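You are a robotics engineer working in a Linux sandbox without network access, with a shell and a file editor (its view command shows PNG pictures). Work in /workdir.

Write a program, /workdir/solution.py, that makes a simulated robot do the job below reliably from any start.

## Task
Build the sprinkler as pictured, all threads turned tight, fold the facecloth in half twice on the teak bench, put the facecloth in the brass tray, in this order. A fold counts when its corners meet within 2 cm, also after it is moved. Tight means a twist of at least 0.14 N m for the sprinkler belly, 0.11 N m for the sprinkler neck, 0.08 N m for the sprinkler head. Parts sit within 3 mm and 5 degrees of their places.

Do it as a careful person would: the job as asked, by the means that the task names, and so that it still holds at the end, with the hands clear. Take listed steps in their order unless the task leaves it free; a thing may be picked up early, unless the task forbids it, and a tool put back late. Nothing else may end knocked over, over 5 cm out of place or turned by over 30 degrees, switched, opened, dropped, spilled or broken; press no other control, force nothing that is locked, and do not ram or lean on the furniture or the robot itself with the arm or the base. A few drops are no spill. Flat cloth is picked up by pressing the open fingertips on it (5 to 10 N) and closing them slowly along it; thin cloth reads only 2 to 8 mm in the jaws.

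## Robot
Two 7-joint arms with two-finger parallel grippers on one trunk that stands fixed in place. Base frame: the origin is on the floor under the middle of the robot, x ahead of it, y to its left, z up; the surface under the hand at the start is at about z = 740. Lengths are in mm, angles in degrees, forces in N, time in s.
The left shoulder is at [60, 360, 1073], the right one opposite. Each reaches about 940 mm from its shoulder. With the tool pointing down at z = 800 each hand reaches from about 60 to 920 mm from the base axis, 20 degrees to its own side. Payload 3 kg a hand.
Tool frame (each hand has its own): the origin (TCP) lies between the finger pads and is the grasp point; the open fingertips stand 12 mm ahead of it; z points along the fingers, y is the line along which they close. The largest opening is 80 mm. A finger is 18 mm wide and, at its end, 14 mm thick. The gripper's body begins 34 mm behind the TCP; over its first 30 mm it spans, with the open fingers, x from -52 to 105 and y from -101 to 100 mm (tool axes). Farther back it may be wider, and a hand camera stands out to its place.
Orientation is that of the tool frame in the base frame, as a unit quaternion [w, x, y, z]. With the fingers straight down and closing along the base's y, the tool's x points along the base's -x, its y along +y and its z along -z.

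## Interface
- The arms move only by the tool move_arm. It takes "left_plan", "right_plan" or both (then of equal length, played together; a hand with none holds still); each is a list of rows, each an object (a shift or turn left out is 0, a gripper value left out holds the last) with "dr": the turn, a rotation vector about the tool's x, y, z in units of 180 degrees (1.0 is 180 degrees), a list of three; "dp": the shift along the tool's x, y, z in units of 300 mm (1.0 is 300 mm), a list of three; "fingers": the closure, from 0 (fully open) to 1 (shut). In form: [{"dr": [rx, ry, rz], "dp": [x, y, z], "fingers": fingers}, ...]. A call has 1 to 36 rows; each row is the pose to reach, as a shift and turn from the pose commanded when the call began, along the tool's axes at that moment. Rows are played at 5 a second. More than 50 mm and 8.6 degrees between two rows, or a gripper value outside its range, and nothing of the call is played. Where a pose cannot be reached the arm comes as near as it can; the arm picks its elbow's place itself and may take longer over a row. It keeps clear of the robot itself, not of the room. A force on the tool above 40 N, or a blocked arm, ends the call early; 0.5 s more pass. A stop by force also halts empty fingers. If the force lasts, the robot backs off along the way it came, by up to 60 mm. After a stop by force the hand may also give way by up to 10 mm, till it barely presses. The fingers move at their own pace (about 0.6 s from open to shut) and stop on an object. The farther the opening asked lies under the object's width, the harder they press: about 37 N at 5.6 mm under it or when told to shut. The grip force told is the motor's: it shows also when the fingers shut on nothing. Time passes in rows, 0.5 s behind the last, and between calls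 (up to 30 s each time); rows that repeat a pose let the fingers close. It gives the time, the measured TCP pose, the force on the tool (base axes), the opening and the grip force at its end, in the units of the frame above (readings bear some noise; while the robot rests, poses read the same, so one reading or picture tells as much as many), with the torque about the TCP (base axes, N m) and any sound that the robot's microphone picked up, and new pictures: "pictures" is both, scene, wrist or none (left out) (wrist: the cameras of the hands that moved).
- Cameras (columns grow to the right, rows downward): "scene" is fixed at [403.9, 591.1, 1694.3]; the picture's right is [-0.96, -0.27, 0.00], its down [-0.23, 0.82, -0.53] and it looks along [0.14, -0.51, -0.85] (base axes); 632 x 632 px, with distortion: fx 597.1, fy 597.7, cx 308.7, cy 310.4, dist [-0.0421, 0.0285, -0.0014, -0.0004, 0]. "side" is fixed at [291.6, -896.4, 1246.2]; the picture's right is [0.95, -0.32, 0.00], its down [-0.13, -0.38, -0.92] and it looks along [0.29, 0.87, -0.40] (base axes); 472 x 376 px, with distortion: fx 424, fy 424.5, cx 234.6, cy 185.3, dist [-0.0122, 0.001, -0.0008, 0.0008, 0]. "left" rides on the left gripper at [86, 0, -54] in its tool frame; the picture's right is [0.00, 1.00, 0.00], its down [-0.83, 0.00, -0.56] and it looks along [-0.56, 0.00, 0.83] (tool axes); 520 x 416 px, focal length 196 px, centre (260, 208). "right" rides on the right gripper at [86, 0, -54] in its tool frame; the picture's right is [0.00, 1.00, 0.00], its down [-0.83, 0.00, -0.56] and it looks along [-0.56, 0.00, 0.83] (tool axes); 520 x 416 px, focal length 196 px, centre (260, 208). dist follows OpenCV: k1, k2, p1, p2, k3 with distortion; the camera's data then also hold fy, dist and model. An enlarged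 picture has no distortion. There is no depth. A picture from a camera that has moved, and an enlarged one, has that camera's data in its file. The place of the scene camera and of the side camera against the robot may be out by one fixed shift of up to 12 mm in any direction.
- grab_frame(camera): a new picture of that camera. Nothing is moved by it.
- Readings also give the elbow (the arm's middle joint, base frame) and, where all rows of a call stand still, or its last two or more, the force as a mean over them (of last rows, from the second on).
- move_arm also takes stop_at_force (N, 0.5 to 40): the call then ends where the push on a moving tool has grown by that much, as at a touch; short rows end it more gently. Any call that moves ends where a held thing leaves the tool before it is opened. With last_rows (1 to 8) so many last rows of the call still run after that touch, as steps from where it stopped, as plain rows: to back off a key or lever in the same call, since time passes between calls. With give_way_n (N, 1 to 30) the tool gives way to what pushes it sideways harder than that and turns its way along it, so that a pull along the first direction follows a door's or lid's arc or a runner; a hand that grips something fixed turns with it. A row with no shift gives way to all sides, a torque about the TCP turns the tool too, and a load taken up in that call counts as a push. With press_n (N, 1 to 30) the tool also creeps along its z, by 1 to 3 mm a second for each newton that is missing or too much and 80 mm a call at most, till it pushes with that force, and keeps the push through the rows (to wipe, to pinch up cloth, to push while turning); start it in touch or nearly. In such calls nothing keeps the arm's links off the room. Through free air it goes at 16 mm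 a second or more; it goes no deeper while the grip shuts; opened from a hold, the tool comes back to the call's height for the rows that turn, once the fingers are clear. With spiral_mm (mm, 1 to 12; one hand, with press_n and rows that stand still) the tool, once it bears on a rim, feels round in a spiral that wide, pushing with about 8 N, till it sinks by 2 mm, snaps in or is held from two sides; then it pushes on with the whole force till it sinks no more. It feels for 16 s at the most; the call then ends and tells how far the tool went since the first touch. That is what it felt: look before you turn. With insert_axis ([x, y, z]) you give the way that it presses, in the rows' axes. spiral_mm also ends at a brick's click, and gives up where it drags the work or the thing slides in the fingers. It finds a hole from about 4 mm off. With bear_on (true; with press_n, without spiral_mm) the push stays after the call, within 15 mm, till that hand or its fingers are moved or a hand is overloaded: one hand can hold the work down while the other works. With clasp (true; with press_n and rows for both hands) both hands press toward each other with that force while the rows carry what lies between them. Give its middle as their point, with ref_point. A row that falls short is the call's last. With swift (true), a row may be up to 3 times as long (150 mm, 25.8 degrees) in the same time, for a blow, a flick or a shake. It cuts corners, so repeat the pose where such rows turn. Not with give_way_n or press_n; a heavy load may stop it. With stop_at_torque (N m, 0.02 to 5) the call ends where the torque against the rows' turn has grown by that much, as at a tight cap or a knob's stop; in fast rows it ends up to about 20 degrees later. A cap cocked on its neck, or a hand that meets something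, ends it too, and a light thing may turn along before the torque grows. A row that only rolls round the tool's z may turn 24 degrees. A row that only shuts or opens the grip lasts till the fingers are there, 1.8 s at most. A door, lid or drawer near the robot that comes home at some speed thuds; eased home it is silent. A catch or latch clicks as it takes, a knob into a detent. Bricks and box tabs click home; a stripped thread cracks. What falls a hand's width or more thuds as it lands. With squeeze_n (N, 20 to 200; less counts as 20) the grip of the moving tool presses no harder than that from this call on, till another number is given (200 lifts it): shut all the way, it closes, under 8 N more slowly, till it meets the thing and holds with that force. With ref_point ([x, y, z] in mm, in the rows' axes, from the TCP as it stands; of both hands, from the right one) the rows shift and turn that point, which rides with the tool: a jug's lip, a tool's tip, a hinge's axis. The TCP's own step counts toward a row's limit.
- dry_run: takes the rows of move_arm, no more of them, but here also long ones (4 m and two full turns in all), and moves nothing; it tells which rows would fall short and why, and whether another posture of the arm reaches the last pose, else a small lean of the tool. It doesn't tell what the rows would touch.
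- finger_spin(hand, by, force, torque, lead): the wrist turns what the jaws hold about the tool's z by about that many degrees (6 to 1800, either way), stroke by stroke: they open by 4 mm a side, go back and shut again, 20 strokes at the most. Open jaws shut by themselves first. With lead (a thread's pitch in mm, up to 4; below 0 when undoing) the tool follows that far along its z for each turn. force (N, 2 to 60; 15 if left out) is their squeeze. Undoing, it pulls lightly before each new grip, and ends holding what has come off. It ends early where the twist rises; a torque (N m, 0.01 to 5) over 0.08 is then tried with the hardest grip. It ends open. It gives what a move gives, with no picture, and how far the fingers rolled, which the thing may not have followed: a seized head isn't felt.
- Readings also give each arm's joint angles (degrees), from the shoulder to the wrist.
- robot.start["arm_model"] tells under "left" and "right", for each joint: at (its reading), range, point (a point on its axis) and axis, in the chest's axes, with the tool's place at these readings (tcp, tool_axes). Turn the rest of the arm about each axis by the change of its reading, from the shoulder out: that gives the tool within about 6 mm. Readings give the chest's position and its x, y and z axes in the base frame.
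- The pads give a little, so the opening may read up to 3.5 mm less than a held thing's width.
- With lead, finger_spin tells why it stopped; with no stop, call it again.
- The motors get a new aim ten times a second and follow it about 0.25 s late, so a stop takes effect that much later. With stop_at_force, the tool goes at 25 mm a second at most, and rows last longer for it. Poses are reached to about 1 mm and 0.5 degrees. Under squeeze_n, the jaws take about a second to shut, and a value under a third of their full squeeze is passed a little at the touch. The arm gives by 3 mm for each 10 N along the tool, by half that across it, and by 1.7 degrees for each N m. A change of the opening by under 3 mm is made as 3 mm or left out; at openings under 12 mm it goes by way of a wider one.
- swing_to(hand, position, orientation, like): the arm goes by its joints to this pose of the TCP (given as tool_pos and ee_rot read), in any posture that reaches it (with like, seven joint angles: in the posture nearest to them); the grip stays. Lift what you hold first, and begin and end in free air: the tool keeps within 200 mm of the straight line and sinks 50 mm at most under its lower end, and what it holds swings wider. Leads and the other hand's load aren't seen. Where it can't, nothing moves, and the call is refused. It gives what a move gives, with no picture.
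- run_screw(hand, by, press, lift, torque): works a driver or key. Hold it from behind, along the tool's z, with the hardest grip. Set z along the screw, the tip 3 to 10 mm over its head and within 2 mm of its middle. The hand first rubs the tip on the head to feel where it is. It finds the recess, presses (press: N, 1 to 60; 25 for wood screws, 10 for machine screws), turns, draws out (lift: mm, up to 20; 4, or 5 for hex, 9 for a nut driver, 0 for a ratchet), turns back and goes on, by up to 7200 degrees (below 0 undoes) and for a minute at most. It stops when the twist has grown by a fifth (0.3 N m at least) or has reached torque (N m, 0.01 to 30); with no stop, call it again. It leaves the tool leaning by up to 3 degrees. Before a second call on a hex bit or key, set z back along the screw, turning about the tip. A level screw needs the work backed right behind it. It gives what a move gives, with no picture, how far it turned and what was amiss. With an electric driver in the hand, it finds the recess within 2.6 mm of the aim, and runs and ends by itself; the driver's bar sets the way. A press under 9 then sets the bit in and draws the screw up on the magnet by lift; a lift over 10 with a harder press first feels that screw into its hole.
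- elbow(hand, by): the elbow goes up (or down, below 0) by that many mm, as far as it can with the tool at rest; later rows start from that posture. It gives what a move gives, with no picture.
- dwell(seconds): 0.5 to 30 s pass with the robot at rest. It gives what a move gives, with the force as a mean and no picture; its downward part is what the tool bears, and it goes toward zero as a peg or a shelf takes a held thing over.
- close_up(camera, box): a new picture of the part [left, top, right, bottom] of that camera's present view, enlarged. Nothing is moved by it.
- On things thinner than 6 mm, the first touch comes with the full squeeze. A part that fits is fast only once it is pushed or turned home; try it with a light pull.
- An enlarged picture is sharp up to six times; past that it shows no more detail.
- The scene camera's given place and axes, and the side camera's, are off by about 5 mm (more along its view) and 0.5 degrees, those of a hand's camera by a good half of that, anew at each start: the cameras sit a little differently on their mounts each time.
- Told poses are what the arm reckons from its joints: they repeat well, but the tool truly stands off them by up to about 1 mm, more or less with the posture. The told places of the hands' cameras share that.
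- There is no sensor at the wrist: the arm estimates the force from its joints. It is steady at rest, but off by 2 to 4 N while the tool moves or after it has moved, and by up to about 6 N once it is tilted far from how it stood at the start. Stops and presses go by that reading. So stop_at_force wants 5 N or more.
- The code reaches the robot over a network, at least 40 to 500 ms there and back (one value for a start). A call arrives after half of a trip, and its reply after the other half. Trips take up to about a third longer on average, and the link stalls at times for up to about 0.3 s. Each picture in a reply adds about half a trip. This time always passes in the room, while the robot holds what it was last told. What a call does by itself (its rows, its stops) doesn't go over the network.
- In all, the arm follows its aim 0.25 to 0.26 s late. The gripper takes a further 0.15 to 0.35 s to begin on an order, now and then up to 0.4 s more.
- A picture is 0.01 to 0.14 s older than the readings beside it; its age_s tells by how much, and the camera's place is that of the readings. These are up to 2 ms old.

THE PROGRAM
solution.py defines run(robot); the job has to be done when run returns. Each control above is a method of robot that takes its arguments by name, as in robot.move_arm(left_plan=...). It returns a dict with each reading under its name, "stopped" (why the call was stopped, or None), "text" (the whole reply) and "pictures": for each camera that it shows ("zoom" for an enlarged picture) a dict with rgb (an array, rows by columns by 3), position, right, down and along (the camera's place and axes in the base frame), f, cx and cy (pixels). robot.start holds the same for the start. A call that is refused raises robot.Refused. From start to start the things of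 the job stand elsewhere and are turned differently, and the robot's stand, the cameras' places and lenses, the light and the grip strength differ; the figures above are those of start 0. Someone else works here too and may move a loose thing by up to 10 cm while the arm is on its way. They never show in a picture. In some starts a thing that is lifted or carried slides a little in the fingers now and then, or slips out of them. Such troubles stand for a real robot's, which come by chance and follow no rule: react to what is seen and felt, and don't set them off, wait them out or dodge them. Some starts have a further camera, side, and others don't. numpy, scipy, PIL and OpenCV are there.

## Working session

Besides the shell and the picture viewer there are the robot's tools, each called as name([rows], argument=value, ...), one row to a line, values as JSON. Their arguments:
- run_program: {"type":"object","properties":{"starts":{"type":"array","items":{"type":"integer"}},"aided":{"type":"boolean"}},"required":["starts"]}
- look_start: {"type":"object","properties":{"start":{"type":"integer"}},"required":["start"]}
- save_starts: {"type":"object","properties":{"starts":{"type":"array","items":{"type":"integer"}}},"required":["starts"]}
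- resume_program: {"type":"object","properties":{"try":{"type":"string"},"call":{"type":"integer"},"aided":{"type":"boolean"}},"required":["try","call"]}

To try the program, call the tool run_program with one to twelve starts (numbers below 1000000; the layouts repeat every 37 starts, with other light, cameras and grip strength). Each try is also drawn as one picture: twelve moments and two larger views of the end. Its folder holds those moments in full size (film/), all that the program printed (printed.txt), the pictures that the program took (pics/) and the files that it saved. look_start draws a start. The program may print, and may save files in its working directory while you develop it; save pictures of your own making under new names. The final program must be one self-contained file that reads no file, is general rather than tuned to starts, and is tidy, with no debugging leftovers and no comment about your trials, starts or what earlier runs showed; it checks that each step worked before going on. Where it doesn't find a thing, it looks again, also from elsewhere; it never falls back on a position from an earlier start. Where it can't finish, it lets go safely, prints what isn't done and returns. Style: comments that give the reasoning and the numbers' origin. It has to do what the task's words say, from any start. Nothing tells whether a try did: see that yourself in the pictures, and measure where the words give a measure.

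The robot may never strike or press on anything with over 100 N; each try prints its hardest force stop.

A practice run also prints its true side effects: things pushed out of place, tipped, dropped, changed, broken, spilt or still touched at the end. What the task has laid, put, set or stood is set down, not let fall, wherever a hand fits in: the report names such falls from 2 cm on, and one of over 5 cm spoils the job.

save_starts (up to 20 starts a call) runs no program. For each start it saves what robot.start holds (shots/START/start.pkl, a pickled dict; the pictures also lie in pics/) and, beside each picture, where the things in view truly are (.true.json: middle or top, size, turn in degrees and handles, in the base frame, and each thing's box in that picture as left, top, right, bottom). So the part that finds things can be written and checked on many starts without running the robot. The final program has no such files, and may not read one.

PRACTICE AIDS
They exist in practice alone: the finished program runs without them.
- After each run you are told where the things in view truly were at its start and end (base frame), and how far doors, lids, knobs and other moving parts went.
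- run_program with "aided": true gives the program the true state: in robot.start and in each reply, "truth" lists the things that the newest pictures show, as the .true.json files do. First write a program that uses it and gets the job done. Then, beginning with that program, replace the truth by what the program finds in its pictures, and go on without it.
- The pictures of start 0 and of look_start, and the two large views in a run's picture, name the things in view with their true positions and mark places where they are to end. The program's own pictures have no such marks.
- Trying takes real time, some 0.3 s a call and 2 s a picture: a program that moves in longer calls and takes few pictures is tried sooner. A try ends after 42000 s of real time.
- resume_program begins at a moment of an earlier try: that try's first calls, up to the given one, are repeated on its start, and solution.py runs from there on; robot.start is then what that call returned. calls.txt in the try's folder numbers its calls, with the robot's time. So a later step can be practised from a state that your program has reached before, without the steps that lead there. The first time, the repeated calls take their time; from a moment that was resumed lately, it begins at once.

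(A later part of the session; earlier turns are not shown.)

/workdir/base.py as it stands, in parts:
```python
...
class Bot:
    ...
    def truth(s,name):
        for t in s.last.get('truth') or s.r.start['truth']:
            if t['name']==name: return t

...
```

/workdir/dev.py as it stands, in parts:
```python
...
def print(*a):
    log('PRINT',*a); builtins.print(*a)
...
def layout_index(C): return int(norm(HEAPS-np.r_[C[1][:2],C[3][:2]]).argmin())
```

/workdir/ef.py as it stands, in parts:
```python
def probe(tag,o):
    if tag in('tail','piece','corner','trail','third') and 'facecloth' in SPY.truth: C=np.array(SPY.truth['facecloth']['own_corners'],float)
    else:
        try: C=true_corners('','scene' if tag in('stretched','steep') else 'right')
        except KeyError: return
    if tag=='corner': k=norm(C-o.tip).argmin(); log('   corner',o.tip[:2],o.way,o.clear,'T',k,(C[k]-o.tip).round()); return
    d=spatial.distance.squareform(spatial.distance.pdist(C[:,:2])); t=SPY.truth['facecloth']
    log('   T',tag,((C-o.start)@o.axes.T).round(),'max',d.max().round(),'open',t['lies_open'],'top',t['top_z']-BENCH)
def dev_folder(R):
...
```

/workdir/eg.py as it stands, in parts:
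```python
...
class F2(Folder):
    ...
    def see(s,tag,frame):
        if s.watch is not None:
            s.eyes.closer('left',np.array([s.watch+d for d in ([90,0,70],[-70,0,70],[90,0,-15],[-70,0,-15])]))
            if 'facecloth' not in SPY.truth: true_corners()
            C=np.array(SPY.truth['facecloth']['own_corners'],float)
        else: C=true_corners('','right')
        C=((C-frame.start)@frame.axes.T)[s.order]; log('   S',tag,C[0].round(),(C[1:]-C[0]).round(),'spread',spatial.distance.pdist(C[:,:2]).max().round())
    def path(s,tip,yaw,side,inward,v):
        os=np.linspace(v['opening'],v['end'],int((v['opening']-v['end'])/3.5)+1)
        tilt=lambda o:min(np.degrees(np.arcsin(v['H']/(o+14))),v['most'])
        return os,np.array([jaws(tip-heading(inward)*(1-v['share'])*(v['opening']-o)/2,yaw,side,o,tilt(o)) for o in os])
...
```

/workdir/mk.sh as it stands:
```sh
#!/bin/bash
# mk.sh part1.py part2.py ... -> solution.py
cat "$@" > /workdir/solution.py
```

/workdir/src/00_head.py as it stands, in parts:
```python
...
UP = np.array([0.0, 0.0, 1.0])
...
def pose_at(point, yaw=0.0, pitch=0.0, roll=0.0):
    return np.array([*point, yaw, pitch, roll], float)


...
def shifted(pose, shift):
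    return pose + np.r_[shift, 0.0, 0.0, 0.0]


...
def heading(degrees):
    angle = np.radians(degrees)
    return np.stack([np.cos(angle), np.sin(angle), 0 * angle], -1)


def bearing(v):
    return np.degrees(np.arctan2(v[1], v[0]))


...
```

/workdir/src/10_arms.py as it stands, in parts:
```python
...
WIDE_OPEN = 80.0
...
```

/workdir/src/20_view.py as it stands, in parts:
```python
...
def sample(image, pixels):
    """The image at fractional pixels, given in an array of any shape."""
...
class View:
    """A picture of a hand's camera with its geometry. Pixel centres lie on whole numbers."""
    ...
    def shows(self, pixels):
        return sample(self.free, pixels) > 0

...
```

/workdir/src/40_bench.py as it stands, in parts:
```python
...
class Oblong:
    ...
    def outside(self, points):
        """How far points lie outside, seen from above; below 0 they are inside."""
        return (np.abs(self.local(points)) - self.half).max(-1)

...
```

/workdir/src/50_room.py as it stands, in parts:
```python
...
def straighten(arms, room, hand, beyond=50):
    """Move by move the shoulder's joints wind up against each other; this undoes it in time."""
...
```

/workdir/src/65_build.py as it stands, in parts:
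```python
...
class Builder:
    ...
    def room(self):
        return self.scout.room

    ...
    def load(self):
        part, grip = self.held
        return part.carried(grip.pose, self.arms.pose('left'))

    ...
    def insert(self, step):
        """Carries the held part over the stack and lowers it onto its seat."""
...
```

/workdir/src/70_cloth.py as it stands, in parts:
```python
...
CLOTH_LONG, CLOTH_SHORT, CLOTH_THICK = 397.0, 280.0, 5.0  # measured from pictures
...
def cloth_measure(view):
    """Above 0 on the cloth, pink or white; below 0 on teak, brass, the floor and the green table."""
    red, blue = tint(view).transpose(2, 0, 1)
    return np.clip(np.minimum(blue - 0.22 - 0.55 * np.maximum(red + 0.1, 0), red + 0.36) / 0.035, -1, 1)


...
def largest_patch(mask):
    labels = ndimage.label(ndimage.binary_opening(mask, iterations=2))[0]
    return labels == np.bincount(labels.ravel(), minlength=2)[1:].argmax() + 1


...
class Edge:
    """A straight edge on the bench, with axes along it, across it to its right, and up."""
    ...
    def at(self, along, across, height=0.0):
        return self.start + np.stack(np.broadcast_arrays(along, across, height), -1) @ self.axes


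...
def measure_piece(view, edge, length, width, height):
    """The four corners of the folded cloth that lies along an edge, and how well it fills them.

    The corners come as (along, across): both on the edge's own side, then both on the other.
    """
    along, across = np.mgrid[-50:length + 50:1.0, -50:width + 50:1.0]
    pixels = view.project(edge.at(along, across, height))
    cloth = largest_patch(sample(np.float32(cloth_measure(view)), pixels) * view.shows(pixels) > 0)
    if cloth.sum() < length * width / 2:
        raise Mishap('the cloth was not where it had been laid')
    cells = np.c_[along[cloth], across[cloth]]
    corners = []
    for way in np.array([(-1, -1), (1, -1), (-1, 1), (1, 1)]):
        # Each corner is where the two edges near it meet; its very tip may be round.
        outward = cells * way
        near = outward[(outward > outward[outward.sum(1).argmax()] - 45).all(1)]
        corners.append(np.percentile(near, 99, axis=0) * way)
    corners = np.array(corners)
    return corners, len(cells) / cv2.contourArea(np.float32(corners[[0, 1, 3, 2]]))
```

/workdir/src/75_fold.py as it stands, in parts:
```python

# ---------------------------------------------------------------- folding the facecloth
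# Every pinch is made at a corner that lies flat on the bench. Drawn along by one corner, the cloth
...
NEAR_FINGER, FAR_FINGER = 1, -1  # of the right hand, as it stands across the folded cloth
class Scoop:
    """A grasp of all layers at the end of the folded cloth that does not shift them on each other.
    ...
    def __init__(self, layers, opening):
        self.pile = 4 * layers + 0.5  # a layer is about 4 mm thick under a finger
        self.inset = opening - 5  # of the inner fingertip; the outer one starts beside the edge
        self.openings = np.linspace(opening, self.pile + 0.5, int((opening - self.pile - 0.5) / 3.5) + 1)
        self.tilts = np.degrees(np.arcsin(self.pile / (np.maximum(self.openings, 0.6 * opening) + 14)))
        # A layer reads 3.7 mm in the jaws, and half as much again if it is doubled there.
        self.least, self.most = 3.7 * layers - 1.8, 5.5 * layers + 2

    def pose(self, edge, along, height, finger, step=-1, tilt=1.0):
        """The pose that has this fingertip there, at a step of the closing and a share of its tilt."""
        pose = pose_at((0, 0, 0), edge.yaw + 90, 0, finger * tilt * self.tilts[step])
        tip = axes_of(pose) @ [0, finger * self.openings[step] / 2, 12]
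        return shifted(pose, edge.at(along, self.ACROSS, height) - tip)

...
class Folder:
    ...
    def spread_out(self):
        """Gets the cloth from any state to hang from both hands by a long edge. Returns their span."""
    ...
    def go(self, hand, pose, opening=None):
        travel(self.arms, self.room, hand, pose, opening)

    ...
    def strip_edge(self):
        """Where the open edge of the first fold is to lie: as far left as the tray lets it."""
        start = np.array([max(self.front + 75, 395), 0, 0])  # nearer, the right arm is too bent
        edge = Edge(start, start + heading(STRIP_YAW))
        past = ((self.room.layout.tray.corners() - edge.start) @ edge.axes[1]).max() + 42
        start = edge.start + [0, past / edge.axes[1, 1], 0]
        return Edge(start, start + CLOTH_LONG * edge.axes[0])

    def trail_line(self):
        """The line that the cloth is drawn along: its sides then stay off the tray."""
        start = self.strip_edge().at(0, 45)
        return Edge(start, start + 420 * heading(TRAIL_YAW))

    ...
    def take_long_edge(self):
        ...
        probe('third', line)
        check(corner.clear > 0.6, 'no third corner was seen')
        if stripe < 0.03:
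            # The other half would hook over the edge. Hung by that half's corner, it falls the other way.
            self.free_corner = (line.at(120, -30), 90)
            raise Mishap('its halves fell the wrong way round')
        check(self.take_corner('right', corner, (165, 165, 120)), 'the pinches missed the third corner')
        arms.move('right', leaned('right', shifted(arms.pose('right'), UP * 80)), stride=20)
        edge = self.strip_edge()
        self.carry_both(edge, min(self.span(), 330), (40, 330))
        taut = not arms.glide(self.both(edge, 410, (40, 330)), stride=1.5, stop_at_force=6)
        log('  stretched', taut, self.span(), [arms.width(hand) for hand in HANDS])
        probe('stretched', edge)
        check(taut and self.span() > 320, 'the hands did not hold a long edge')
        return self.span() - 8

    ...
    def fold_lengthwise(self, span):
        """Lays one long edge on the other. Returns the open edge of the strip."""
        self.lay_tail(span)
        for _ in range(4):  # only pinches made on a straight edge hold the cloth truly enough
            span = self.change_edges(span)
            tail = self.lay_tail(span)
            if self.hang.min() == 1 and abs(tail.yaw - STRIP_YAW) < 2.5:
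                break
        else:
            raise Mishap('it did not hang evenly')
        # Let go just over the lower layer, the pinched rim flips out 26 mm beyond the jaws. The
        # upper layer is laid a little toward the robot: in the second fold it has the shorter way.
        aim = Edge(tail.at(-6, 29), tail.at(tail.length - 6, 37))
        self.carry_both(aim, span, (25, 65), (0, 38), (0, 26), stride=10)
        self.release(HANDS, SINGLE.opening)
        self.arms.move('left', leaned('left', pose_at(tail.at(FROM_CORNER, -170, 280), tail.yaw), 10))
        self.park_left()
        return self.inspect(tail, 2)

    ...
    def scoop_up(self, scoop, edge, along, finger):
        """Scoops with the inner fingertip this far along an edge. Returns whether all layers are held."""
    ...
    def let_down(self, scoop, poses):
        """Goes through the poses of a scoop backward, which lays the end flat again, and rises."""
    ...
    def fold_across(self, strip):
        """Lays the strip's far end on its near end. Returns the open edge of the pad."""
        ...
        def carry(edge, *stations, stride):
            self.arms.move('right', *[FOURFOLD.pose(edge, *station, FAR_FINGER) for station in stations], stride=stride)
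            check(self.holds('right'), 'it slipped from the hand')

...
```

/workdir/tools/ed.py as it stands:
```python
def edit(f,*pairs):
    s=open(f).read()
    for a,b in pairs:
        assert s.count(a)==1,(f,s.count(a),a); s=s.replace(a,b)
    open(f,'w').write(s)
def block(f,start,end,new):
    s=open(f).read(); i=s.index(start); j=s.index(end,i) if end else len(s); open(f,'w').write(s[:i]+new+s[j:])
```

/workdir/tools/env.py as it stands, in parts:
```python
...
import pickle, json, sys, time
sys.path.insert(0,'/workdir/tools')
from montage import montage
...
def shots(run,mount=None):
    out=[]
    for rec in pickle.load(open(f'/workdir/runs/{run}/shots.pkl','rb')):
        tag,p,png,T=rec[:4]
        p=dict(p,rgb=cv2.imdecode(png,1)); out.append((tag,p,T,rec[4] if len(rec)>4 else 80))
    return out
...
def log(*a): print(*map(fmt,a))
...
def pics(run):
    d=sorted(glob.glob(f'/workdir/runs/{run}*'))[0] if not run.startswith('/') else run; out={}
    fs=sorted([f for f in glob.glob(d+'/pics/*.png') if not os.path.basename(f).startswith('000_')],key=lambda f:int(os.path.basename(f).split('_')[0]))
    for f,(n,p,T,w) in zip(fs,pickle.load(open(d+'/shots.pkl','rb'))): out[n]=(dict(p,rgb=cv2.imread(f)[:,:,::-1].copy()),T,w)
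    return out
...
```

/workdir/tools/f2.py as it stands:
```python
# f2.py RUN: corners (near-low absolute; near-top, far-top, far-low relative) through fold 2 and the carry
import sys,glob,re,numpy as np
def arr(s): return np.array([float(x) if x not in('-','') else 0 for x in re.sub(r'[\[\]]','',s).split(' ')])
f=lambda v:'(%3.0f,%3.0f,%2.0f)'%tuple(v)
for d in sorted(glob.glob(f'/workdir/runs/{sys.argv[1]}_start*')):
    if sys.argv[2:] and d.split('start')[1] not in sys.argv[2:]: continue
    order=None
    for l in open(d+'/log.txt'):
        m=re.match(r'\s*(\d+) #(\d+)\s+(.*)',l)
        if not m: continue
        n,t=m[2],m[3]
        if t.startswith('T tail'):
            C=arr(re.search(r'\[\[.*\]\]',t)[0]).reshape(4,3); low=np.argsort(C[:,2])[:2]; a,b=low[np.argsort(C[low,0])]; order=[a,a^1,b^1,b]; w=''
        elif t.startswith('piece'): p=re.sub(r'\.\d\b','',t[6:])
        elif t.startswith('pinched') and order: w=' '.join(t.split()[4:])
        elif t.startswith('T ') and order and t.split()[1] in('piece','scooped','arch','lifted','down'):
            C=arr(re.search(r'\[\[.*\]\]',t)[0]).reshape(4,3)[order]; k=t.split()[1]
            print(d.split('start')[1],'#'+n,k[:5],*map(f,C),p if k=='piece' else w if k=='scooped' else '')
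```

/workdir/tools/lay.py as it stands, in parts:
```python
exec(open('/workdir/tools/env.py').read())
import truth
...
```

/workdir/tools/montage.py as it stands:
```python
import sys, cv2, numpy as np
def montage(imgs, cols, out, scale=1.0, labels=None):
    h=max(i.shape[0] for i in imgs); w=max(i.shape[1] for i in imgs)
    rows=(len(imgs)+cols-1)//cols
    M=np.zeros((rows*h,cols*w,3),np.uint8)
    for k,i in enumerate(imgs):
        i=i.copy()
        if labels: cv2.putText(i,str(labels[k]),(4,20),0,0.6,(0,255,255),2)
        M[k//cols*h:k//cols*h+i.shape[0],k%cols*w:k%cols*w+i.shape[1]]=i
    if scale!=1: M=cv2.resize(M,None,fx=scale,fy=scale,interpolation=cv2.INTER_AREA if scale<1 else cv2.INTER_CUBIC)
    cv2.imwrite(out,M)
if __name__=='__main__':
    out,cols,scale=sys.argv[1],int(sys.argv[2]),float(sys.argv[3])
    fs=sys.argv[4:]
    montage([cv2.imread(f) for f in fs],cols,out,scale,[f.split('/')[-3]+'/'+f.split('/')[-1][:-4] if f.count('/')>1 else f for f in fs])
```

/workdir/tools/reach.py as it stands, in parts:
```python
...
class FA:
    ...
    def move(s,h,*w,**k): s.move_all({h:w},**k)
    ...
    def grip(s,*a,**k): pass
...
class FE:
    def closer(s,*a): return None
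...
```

```bash
cd /workdir && python3 tools/f2.py 048 0 9 31 12 | grep -v -e arch
```

```text
0 #116 piece ( -2,  4, 3) ( -3, -2, 7) (387,  5, 9) (397,  5, 3) [[-50 41] [394 3] [-13 189] [400 139]] 0.94 L [444 413] W [148 136]
0 #247 piece ( -2,  4, 3) ( -4,  2, 8) (380,-13, 3) (396,  2, 4) [[-50 4] [392 -9] [-13 189] [403 126]] 0.85 L [442 416] W [185 135]
12 #123 piece (  0, -1, 3) (  0, 11,12) (387,  4,13) (398,  5, 8) [[-11 2] [397 1] [-5 134] [400 138]] 1 L [408 405] W [132 137]
12 #128 scoop ( 17, -6, 3) ( 18,  5,11) (378,  2,33) (374,  5, 8) 16.6 -1.6 w 9.4
12 #136 piece ( 17, -6, 3) ( 15, -1, 8) ( -4,  6,12) (  6,  3,28) [[0 -2] [202 -13] [4 136] [201 132]] 0.99 L [202 197] W [138 145]
12 #141 piece ( 17, -3, 3) ( 15,  2, 8) ( -4,  7,12) (  6,  6,28) [[-1 2] [201 -1] [-3 140] [195 143]] 0.99 L [202 198] W [138 144]
12 #146 scoop ( 53,  0, 7) ( 49, -1,14) ( 49,  5, 8) ( 37,  3,52) 21.1 -1.5 w 14.1
12 #148 lifte (149,-36,35) (172, -1,218) (172,  6,212) (157,  3,256) 
12 #156 piece (173,  0, 8) ( 10, 10, 7) ( -5, 13, 7) (  0, 13,20) [[-7 11] [209 10] [-13 143] [186 165]] 0.97 L [216 199] W [132 155]
12 #248 piece ( -1,  0, 3) ( -1,  2,12) (384,  3, 9) (397,  3, 3) [[-7 -0] [391 2] [-4 136] [400 137]] 1 L [398 404] W [136 134]
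12 #253 scoop (  7, -1, 3) (  7,  1,11) (366, 13,26) (363,  3, 1) 18.1 -3.3 w 8.3
12 #261 piece (  6, -2, 3) (  7, -0,10) ( -3, 14,14) ( 30, -5,33) [[1 -11] [197 -10] [11 136] [199 132]] 0.98 L [196 188] W [147 142]
12 #268 piece (  5,  9, 3) (  6, 11,10) ( -3, 25,14) ( 29,  6,33) [[0 1] [196 0] [10 146] [199 142]] 0.98 L [196 189] W [145 142]
12 #273 scoop ( 46,  8,11) ( 44, 10,19) ( 45, 22,17) ( 57, 11,50) 21.7 1.5 w 17.9
12 #275 lifte (169,  9,212) (167, 12,220) (166, 24,218) (179, 12,252) 
12 #283 piece (  7, 16, 7) (  5, 18,14) ( -7, 31,11) ( 20, 13,43) [[-1 3] [193 25] [-12 146] [183 162]] 0.94 L [194 195] W [143 137]
31 #110 piece ( -2,  3, 3) ( -4, -1, 8) (385,  6,12) (396,  6, 7) [[-8 0] [395 3] [-6 138] [400 139]] 0.99 L [403 406] W [138 136]
31 #115 scoop (  9,  1, 3) (  8, -2, 8) (371,  3,34) (367,  5, 5) 17 -3 w 8.2
31 #123 piece (  9,  1, 3) (  7, -3, 8) ( -3,  2,15) (  9,  2,29) [[0 -3] [203 -7] [7 137] [198 136]] 1 L [203 191] W [140 143]
31 #130 piece (  9,  4, 3) (  7,  1, 8) ( -3,  5,15) (  9,  5,29) [[-1 1] [202 0] [5 141] [196 141]] 1 L [203 191] W [140 141]
31 #135 scoop ( 47,  9, 8) ( 48,  4,17) ( 44,  5,25) ( 37,  8,54) 21.3 0.14 w 10.3
31 #140 piece ( 37, 10,10) ( 16,  4,13) (  7,  5,26) ( 16,  6,47) [[-2 -11] [199 -3] [2 137] [196 138]] 1 L [201 194] W [148 141]
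31 #145 scoop ( 47, 21, 6) ( 50, 15,13) ( 28, 13,36) ( 46, 16,53) 21.1 -2 w 8.9
31 #150 piece ( 24, 20,17) ( 12, 15,12) (  2, 17,21) ( 14, 17,44) [[-1 4] [198 -2] [8 149] [199 141]] 1 L [199 191] W [145 143]
31 #156 scoop ( 32, 17,26) ( 30, 12,19) ( 28, 13,28) ( 38, 15,55) 21.5 -3.2 w 12.2
31 #264 piece ( -3,  4, 3) ( -4,  3,12) (382,  6, 9) (396,  5, 3) [[-10 0] [391 4] [-6 140] [404 135]] 1 L [401 410] W [140 131]
31 #269 scoop (  8,  2, 3) (  6,  2,11) (367,  7,36) (365,  2, 2) 17.9 -3.3 w 9.1
31 #277 piece (  8,  1, 3) (  4,  3, 8) ( -5,  1,18) (  5,  2,26) [[-4 -1] [200 -9] [-2 139] [201 135]] 0.99 L [204 203] W [140 144]
31 #282 piece ( 12,  3, 3) (  8,  4, 8) ( -1,  2,18) (  9,  4,26) [[-1 1] [203 -1] [-43 162] [201 142]] 0.89 L [204 244] W [161 143]
31 #376 piece ( -3,  4, 3) ( -3,  2, 8) (386, -1, 9) (394,  3, 3) [[-10 2] [391 -1] [-10 135] [398 137]] 1 L [401 408] W [133 138]
31 #381 scoop ( 12,  0, 3) ( 11, -3, 8) (372,  3,36) (366,  4, 4) 16.9 -2.6 w 8.6
31 #389 piece ( 12, -1, 3) ( 10, -5, 8) (-11,  3,12) (  3,  4,24) [[-7 -0] [196 -12] [0.25 138] [198 135]] 1 L [203 197] W [138 147]
31 #396 piece ( 19,  0, 3) ( 18, -4, 8) ( -5,  3,12) ( 10,  5,24) [[-1 2] [202 0] [0 140] [198 145]] 1 L [203 198] W [138 145]
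31 #401 scoop ( 39,  5, 7) ( 49, -0,29) ( 50,  2,10) ( 46,  5,56) 21.1 -1.7 w 11.4
31 #406 piece ( 25,  2, 3) ( 18, -2, 8) ( -2,  2, 3) (  9, -1,21) [[5 -1] [199 -3] [0 136] [196 143]] 1 L [194 196] W [137 146]
31 #411 scoop ( 48,  1, 3) ( 49, -5, 6) ( 35, 10, 3) ( 29, -6,47) 21.3 -2.2 w 13
31 #416 piece ( 27,  2, 4) ( 22, -5, 7) ( 18,  3, 3) ( 11, -5,31) [[-2 -11] [193 -1] [-9 133] [189 145]] 0.98 L [195 198] W [144 146]
31 #421 scoop ( 52, 10, 4) ( 51,  5, 8) ( 51, 13, 6) ( 41,  9,51) 21.4 -4.4 w 10.9
9 #91 piece (  1,  3, 3) ( -2,  9, 8) (385, -5, 9) (398,  3, 3) [[-50 9] [396 -6] [-48 141] [409 129]] 0.93 L [446 457] W [132 135]
9 #232 piece ( -0,  1, 3) ( -1,  6,27) (373, -2, 8) (398,  3, 3) [[-16 -4] [393 -2] [-3 136] [403 129]] 0.98 L [409 406] W [140 131]
9 #237 scoop ( 22,  1, 3) ( 20,  5,23) (378,  2,25) (374,  6, 6) 15.3 -1.3 w 8.2
9 #245 piece ( 21,  0, 3) ( 15,  3, 9) (  5,  2,15) (  5,  7,25) [[2 2] [204 -6] [-48 155] [203 135]] 0.92 L [202 251] W [153 141]
```

```bash
cd /workdir && python3 tools/p.py 3 420 336 048_start0:116 048_start9:91 048_start31:282 048_start11:131,146 048_start25:118
```

```text
(no output)
```

View /workdir/v/a.png

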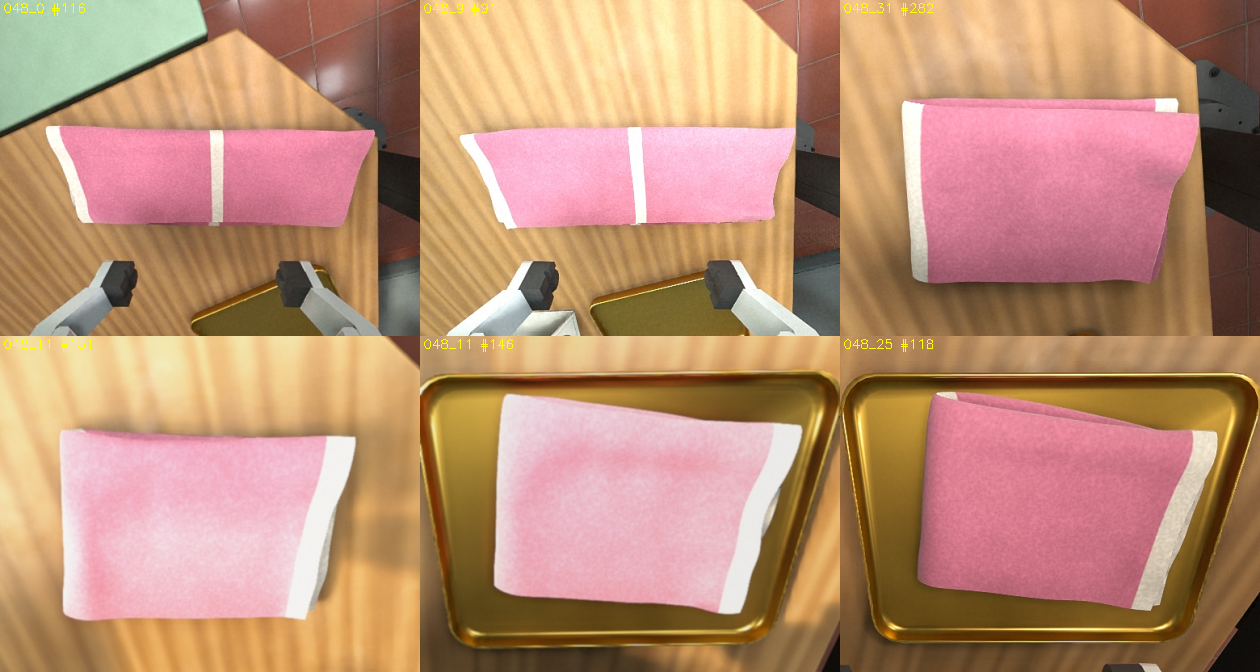

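```bash
cd /workdir && grep -h -e 'trail' runs/048_start{22,9,24,28}/log.txt | cut -c1-150; python3 tools/p.py 4 320 256 048_start22:222,240 048_start9:121,140 048_start24:30,38,48 048_start28:103
```

```text
  57 #26   trailing [38.9 71.9 0] 5 0.96 yaw 109.6
  57 #26    T trail [[369 -13 4] [421 10 185] [181 34 3] [33 68 11]] max 392 open 0.34 top 198
 333 #146   trailing [2.7 14.9 0] -10 0.97 yaw 169.9
 333 #146    T trail [[3 14 3] [194 25 3] [429 -7 181] [361 -3 5]] max 426 open 0.31 top 198
 555 #235   trailing [-75.5 36.7 0] 70 0.35 yaw 109.7
 555 #235    T trail [[433 90 78] [406 -3 186] [246 108 6] [431 59 23]] max 195 open 0.25 top 195
 555 #235 PRINT Facecloth: no corner trailed
  62 #26   trailing [34.6 47.5 0] -5 0.96 yaw 110
  62 #26    T trail [[293 -9 27] [425 9 183] [249 18 3] [32 47 3]] max 394 open 0.37 top 197
 328 #135   trailing [-75.5 36.7 0] 70 0.35 yaw 110.4
 328 #135    T trail [[439 -13 129] [324 23 8] [330 -6 3] [458 -23 78]] max 141 open 0.2 top 206
 328 #135 PRINT Facecloth: no corner trailed
 443 #177   trailing [48.5 -0.72 0] -25 0.97 yaw 169.9
 443 #177    T trail [[202 -28 3] [48 1 3] [380 8 3] [425 -11 181]] max 377 open 0.42 top 200
  66 #28   trailing [40.9 -61.3 0] 15 0.73 yaw 170.1
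  66 #28    T trail [[395 -0 3] [427 -5 157] [191 44 3] [35 -57 9]] max 396 open 0.42 top 189
 246 #100   trailing [108.4 -108.6 0] -10 0.31 yaw 170.2
 246 #100    T trail [[471 -8 127] [414 -4 203] [260 8 6] [403 -13 31]] max 212 open 0.15 top 203
 246 #100 PRINT Facecloth: no corner trailed
  68 #26   trailing [49.9 77.1 0] 10 0.94 yaw 109.6
  68 #26    T trail [[363 -24 4] [420 8 181] [201 16 3] [39 70 14]] max 386 open 0.36 top 194
 358 #134   trailing [218.9 46.6 0] 10 0.36 yaw 110.6
 358 #134    T trail [[226 50 3] [385 -55 20] [395 12 18] [266 76 3]] max 190 open 0.23 top 198
 358 #134 PRINT Facecloth: no corner trailed
 487 #176   trailing [24.3 -3.9 0] -15 0.97 yaw 169.9
 487 #176    T trail [[25 -3 4] [210 -16 3] [427 -6 182] [381 28 3]] max 402 open 0.35 top 203
```

View /workdir/v/a.png

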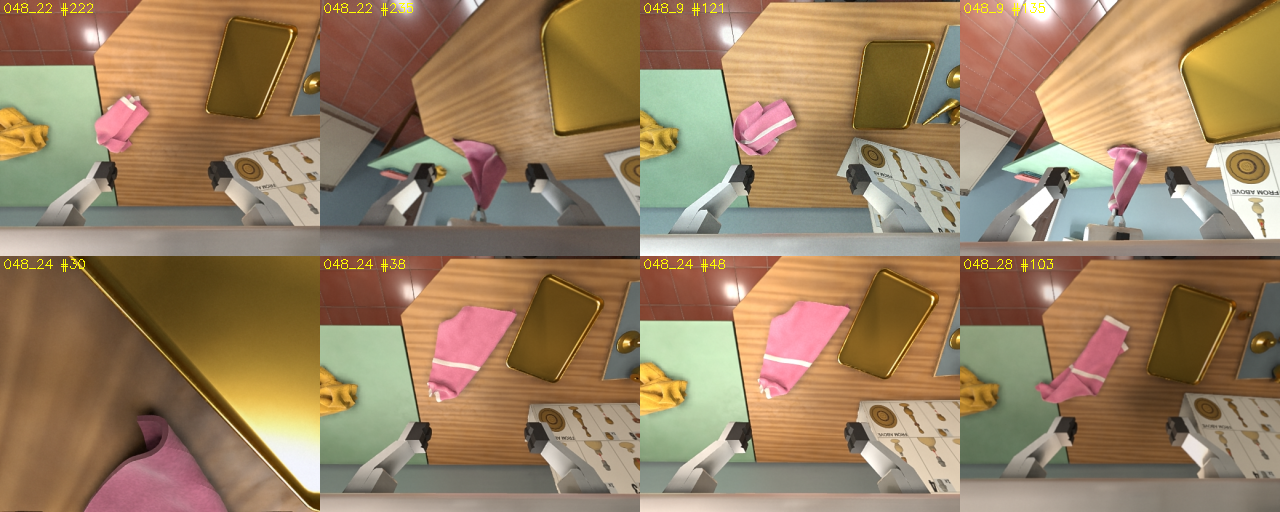

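```bash
cd /workdir
cat > /tmp/ed2.py <<'EOF'
import sys; sys.path.insert(0,'/workdir/tools')
from ed import *
f='/workdir/src/75_fold.py'
edit(f,("land=41","land=53"),("aim = Edge(tail.at(-6, 29), tail.at(tail.length - 6, 37))","aim = Edge(tail.at(-9, 29), tail.at(tail.length - 9, 37))"),
("""        start = self.strip_edge().at(0, 45)
        return""","""        edge = self.strip_edge()
        start = edge.at(0, 45 + max(110 - self.room.layout.tray.outside(edge.at(0, 45)), 0))
        return"""),
("3.7 * layers - 1.8, 5.5 * layers + 2","2.5 * layers, 5.5 * layers + 2"))
edit('/workdir/src/70_cloth.py',
("""    cloth = largest_patch(sample(np.float32(cloth_measure(view)), pixels) * view.shows(pixels) > 0)
""","""    cloth = sample(np.float32(cloth_measure(view)), pixels) * view.shows(pixels) > 0
    # Past the bench's edge the robot's grey foot may show; it has the hem's hue but is darker.
    red = sample(view.rgb[..., 0].copy(), pixels)
    cloth = largest_patch(cloth & (red > 0.62 * np.percentile(red * cloth, 80)))
"""))
EOF
python3 /tmp/ed2.py; cat tools/env.py; cat > /tmp/t1.py <<'EOF'
exec(open('/workdir/tools/env.py').read())
import re,glob,os
np.set_printoptions(precision=0,suppress=True,linewidth=200)
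# replays measure_piece on the logged inspections, with the frame taken from the true corners
def arr(s): return np.array([float(x) if x not in('-','') else 0 for x in re.sub(r'[\[\]]','',s).split(' ')])
for d in sorted(glob.glob('/workdir/runs/048_start*')):
    sh=pickle.load(open(d+'/shots.pkl','rb')); fs=sorted([f for f in glob.glob(d+'/pics/*.png') if not os.path.basename(f).startswith('000_')],key=lambda f:int(os.path.basename(f).split('_')[0]))[-len(sh):]
    out=''
    for l in open(d+'/log.txt'):
        m=re.match(r'\s*(\d+) #(\d+)\s+T piece (\[\[.*\]\])',l)
        if not m: continue
        n=int(m[2]); i=[j for j,s in enumerate(sh) if s[0]<=n][-1]; C=arr(m[3]).reshape(4,3); T=np.array(sh[i][2]['facecloth']['own_corners'],float)
        # frame from the logged local corners and the true ones
        p=sh[i][1]; yaw=bearing(np.array(p['right']))-180; e=Edge(np.zeros(3),heading(yaw)); st=(T-C@e.axes).mean(0); e=Edge(st,st+heading(yaw))
        layers=2 if np.ptp(C[:,0])>300 else 4; v=View({**p,'rgb':cv2.imread(fs[i])[...,::-1].copy()},np.zeros(6),80)
        c,full=measure_piece(v,e,794/layers,140,layers*5); out+=' #%d %s %s %.2f'%(n,c[[1,3],0]-c[[0,2],0],c[2:,1]-c[:2,1],full)
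    print(d[-2:],out.replace('.]',']').replace('. ',' '))
EOF
python3 /tmp/t1.py
```

```text
import glob
for _f in sorted(glob.glob('/workdir/src/*.py')): exec(compile(open(_f).read(),_f,'exec'))
import pickle, json, sys, time
sys.path.insert(0,'/workdir/tools')
from montage import montage
SH={s.name:s for s in (FOOT,BELLY,THIMBLE,NECK,COLLAR,HEAD)}
def shots(run,mount=None):
    out=[]
    for rec in pickle.load(open(f'/workdir/runs/{run}/shots.pkl','rb')):
        tag,p,png,T=rec[:4]
        p=dict(p,rgb=cv2.imdecode(png,1)); out.append((tag,p,T,rec[4] if len(rec)>4 else 80))
    return out
def filepic(n):
    p=json.load(open(n+'.json')); p['rgb']=cv2.imread(n+'.png')[:,:,::-1].copy(); return p
def overlay(view,parts,S=1,crop=None,col=(255,0,255)):
    im=cv2.resize(view.rgb[:,:,::-1],None,fx=S,fy=S,interpolation=cv2.INTER_CUBIC)
    fr=cv2.resize(view.free,None,fx=S,fy=S,interpolation=cv2.INTER_NEAREST); im[fr==0]=im[fr==0]*0.6+np.array([80,0,0])
    for p in parts:
        for q in (view.project(p.edges(view.place)[0])+0.5)*S-0.5:
            if np.abs(q).max()<1e4: cv2.circle(im,tuple((q*4).round().astype(int).tolist()),4 if S>1 else 2,col,-1,cv2.LINE_AA,2)
    if crop:
        c=((view.project(parts[0].centre)+0.5)*S); r=parts[0].shape.reach*1.25*view.scale(parts[0].centre)*S
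        M=np.array([[1,0,r-c[0]],[0,1,r-c[1]]])*crop/(2*r); im=cv2.warpAffine(im,M,(crop,crop),flags=cv2.INTER_AREA)
    return im
import os
exec(open('/workdir/dev.py').read().split("def log(")[0])
def log(*a): print(*map(fmt,a))
class _S: truth={}
SPY=_S()
def pics(run):
    d=sorted(glob.glob(f'/workdir/runs/{run}*'))[0] if not run.startswith('/') else run; out={}
    fs=sorted([f for f in glob.glob(d+'/pics/*.png') if not os.path.basename(f).startswith('000_')],key=lambda f:int(os.path.basename(f).split('_')[0]))
    for f,(n,p,T,w) in zip(fs,pickle.load(open(d+'/shots.pkl','rb'))): out[n]=(dict(p,rgb=cv2.imread(f)[:,:,::-1].copy()),T,w)
    return out
def mosaic(P,ns,m):
    ps=[P[n][0] for n in ns]; rgb=np.vstack([np.hstack([ps[0]['rgb'],ps[1]['rgb']]),np.hstack([ps[2]['rgb'],ps[3]['rgb']])])
    return View({**ps[0],'rgb':rgb},m,80)
def mount_of(run):
    import re
    l=[x for x in open(glob.glob(f'/workdir/runs/{run}*')[0]+'/log.txt') if 'mount' in x][-1]
    a,b=re.findall(r'\[([^\]]*)\]',l)[:2]; f=lambda s:[float(x) if x not in('-','') else 0 for x in s.split(' ')]
    return np.r_[f(a),np.radians(f(b))]

def survey_views(run,k=0):
    P=pics(run); N=list(P); m=mount_of(run); i=[j for j,n in enumerate(N) if P[n][0]['f']<200][k]
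    SPY.truth=P[N[i+12]][1]
    return [View(P[N[i]][0],m,80)]+[mosaic(P,N[i+1+4*j:i+5+4*j],m) for j in range(3)]
t0  #116 [392 399] [134 134] 0.99 #247 [397 402] [133 132] 1.00
11  #113 [404 413] [138 141] 0.99 #126 [207 199] [140 146] 1.00 #131 [209 199] [140 145] 1.00 #146 [204 202] [146 145] 0.99
12  #123 [410 406] [133 137] 0.98 #136 [203 198] [138 146] 0.99 #141 [203 199] [139 145] 0.99 #156 [220 203] [136 159] 0.96 #248 [399 405] [137 135] 0.98 #261 [197 189] [147 143] 0.97 #268 [197 190] [146 143] 0.97 #283 [198 200] [146 140] 0.93
20  #118 [391 398] [134 134] 1.00 #131 [200 192] [135 140] 1.00 #138 [201 193] [136 139] 1.00 #153 [202 201] [133 137] 0.99
22  #91 [402 403] [130 135] 1.00 #104 [202 194] [134 146] 0.98 #109 [203 195] [134 144] 0.99
24 
25  #83 [397 405] [134 134] 0.99 #96 [200 191] [135 145] 0.99 #103 [200 192] [134 142] 1.00 #118 [197 195] [136 140] 1.00
28  #259 [395 399] [137 131] 0.99 #272 [196 199] [137 145] 0.99
31  #110 [400 404] [137 136] 0.98 #123 [202 190] [139 141] 1.01 #130 [203 190] [139 141] 1.00 #140 [200 193] [148 141] 1.00 #150 [198 190] [145 141] 1.00 #264 [398 408] [139 130] 0.97 #277 [203 202] [140 143] 0.99 #282 [203 203] [139 142] 1.00 #376 [399 407] [133 138] 0.98 #389 [202 196] [137 146] 1.00 #396 [203 197] [137 144] 1.00 #406 [193 195] [137 145] 1.00 #416 [194 197] [143 146] 0.98
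t4  #89 [399 401] [130 135] 1.01 #102 [201 194] [140 145] 0.98 #109 [202 194] [139 144] 0.99 #124 [217 198] [143 139] 1.01
t6  #115 [390 400] [133 134] 1.00 #128 [200 191] [136 141] 1.01 #135 [200 192] [135 140] 1.01 #145 [194 192] [136 140] 1.02 #160 [197 199] [139 139] 1.01
t9  #91 [405 412] [127 134] 1.00 #232 [405 402] [138 130] 0.98 #245 [200 200] [135 140] 1.00
```

```bash
cd /workdir && cat > e16.py <<'EOF'
VARIANTS=dict(A=dict(h=30,tilt=1,fast=1),B=dict(h=50,tilt=0,fast=1),C=dict(h=8,tilt=-1.25,fast=0),D=dict(h=30,tilt=-1.25,fast=0),E=dict(h=30,tilt=0,fast=2))
def soft_inspect(F,edge,layers):
    length,width=2*CLOTH_LONG/layers,CLOTH_SHORT/2
    F.arms.move('right',pose_at(edge.at(length/4+100,width/2,190),edge.yaw+90,10),opening=WIDE_OPEN)
    view=F.eyes.closer('right',edge.at([-40,length+40],[[-40],[width+40]]).reshape(-1,3))
    c,full=measure_piece(view,edge,length,width,layers*CLOTH_THICK); log('  piece',c,full); probe('piece',edge)
    return Edge(edge.at(*c[0]),edge.at(*c[1]))
def trial(F,pad,home,name,S):
    v=VARIANTS[name]; A=F.arms; inset=S.inset; log('V',name,S.openings[0])
    S.least=6
    if not F.scoop_up(S,pad,inset,FAR_FINGER): return soft_inspect(F,pad,4)
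    def carry(edge,*st,stride): A.move('right',*[S.pose(edge,a,h,FAR_FINGER,tilt=t) for a,h,t in st],stride=stride)
    carry(pad,(inset+12,55,1),(163,182,1),(183,222,1),stride=12)
    line=Edge(home.start,home.start+heading(home.yaw-9)); h=v['h']; t=v['tilt']
    carry(line,(233,242,1),(233,212,1),stride=25); carry(line,(223,182,1),(173,142,1),stride=15)
    a=inset+0.55*max(h-5,0)
    carry(line,*([(inset+40,75,1)] if h<40 else [(inset+55,95,1)]),(a,S.pile+h,t),stride=12)
    probe('down',line)
    if v['fast']==1: A.grip(['right'],WIDE_OPEN); A.move('right',shifted(A.pose('right'),UP*35),pose_at(A.pose('right')[:3]+UP*100,line.yaw+90),stride=15)
    else:
        P=np.array([S.pose(line,a,S.pile+h,FAR_FINGER,k,t*S.tilts[-1]/S.tilts[k]) for k in range(len(S.openings))])
        if v['fast']==2: P[:,2]+=np.linspace(40,0,len(P))
        F.let_down(S,P)
    return soft_inspect(F,home,4)
@guarded
def run(R):
    F=dev_folder(R); k=layout_index(np.array(R.truth['facecloth']['own_corners'])); i=ORDER.index(k); log('layout',k,i)
    for _ in range(2):
        try: pad=F.fold_across(F.fold_lengthwise(F.spread_out())); break
        except Mishap as m:
            print('Facecloth:',m); F.attempt+=1
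            if R.t>330: return
    else: return
    e=F.strip_edge(); home=Edge(e.at(20,25),e.at(220,25)); S=Scoop(4,(66,78)[i%2])
    for j in range(5):
        straighten(F.arms,F.room,'right',40); F.go('right',pose_at(pad.at(150,70,190),pad.yaw+90))
        pad=trial(F,pad,home,'ABCDE'[(i//2+i%2*2+j)%5],S)
        if R.t>560: break
    log('DONE')
ORDER=[25,11,20,4,6,22,9,0,31,12,3,5]
EOF
./mk.sh src/*.py dev.py ef.py e16.py && python3 -c "import solution"
```

```text
(no output)
```

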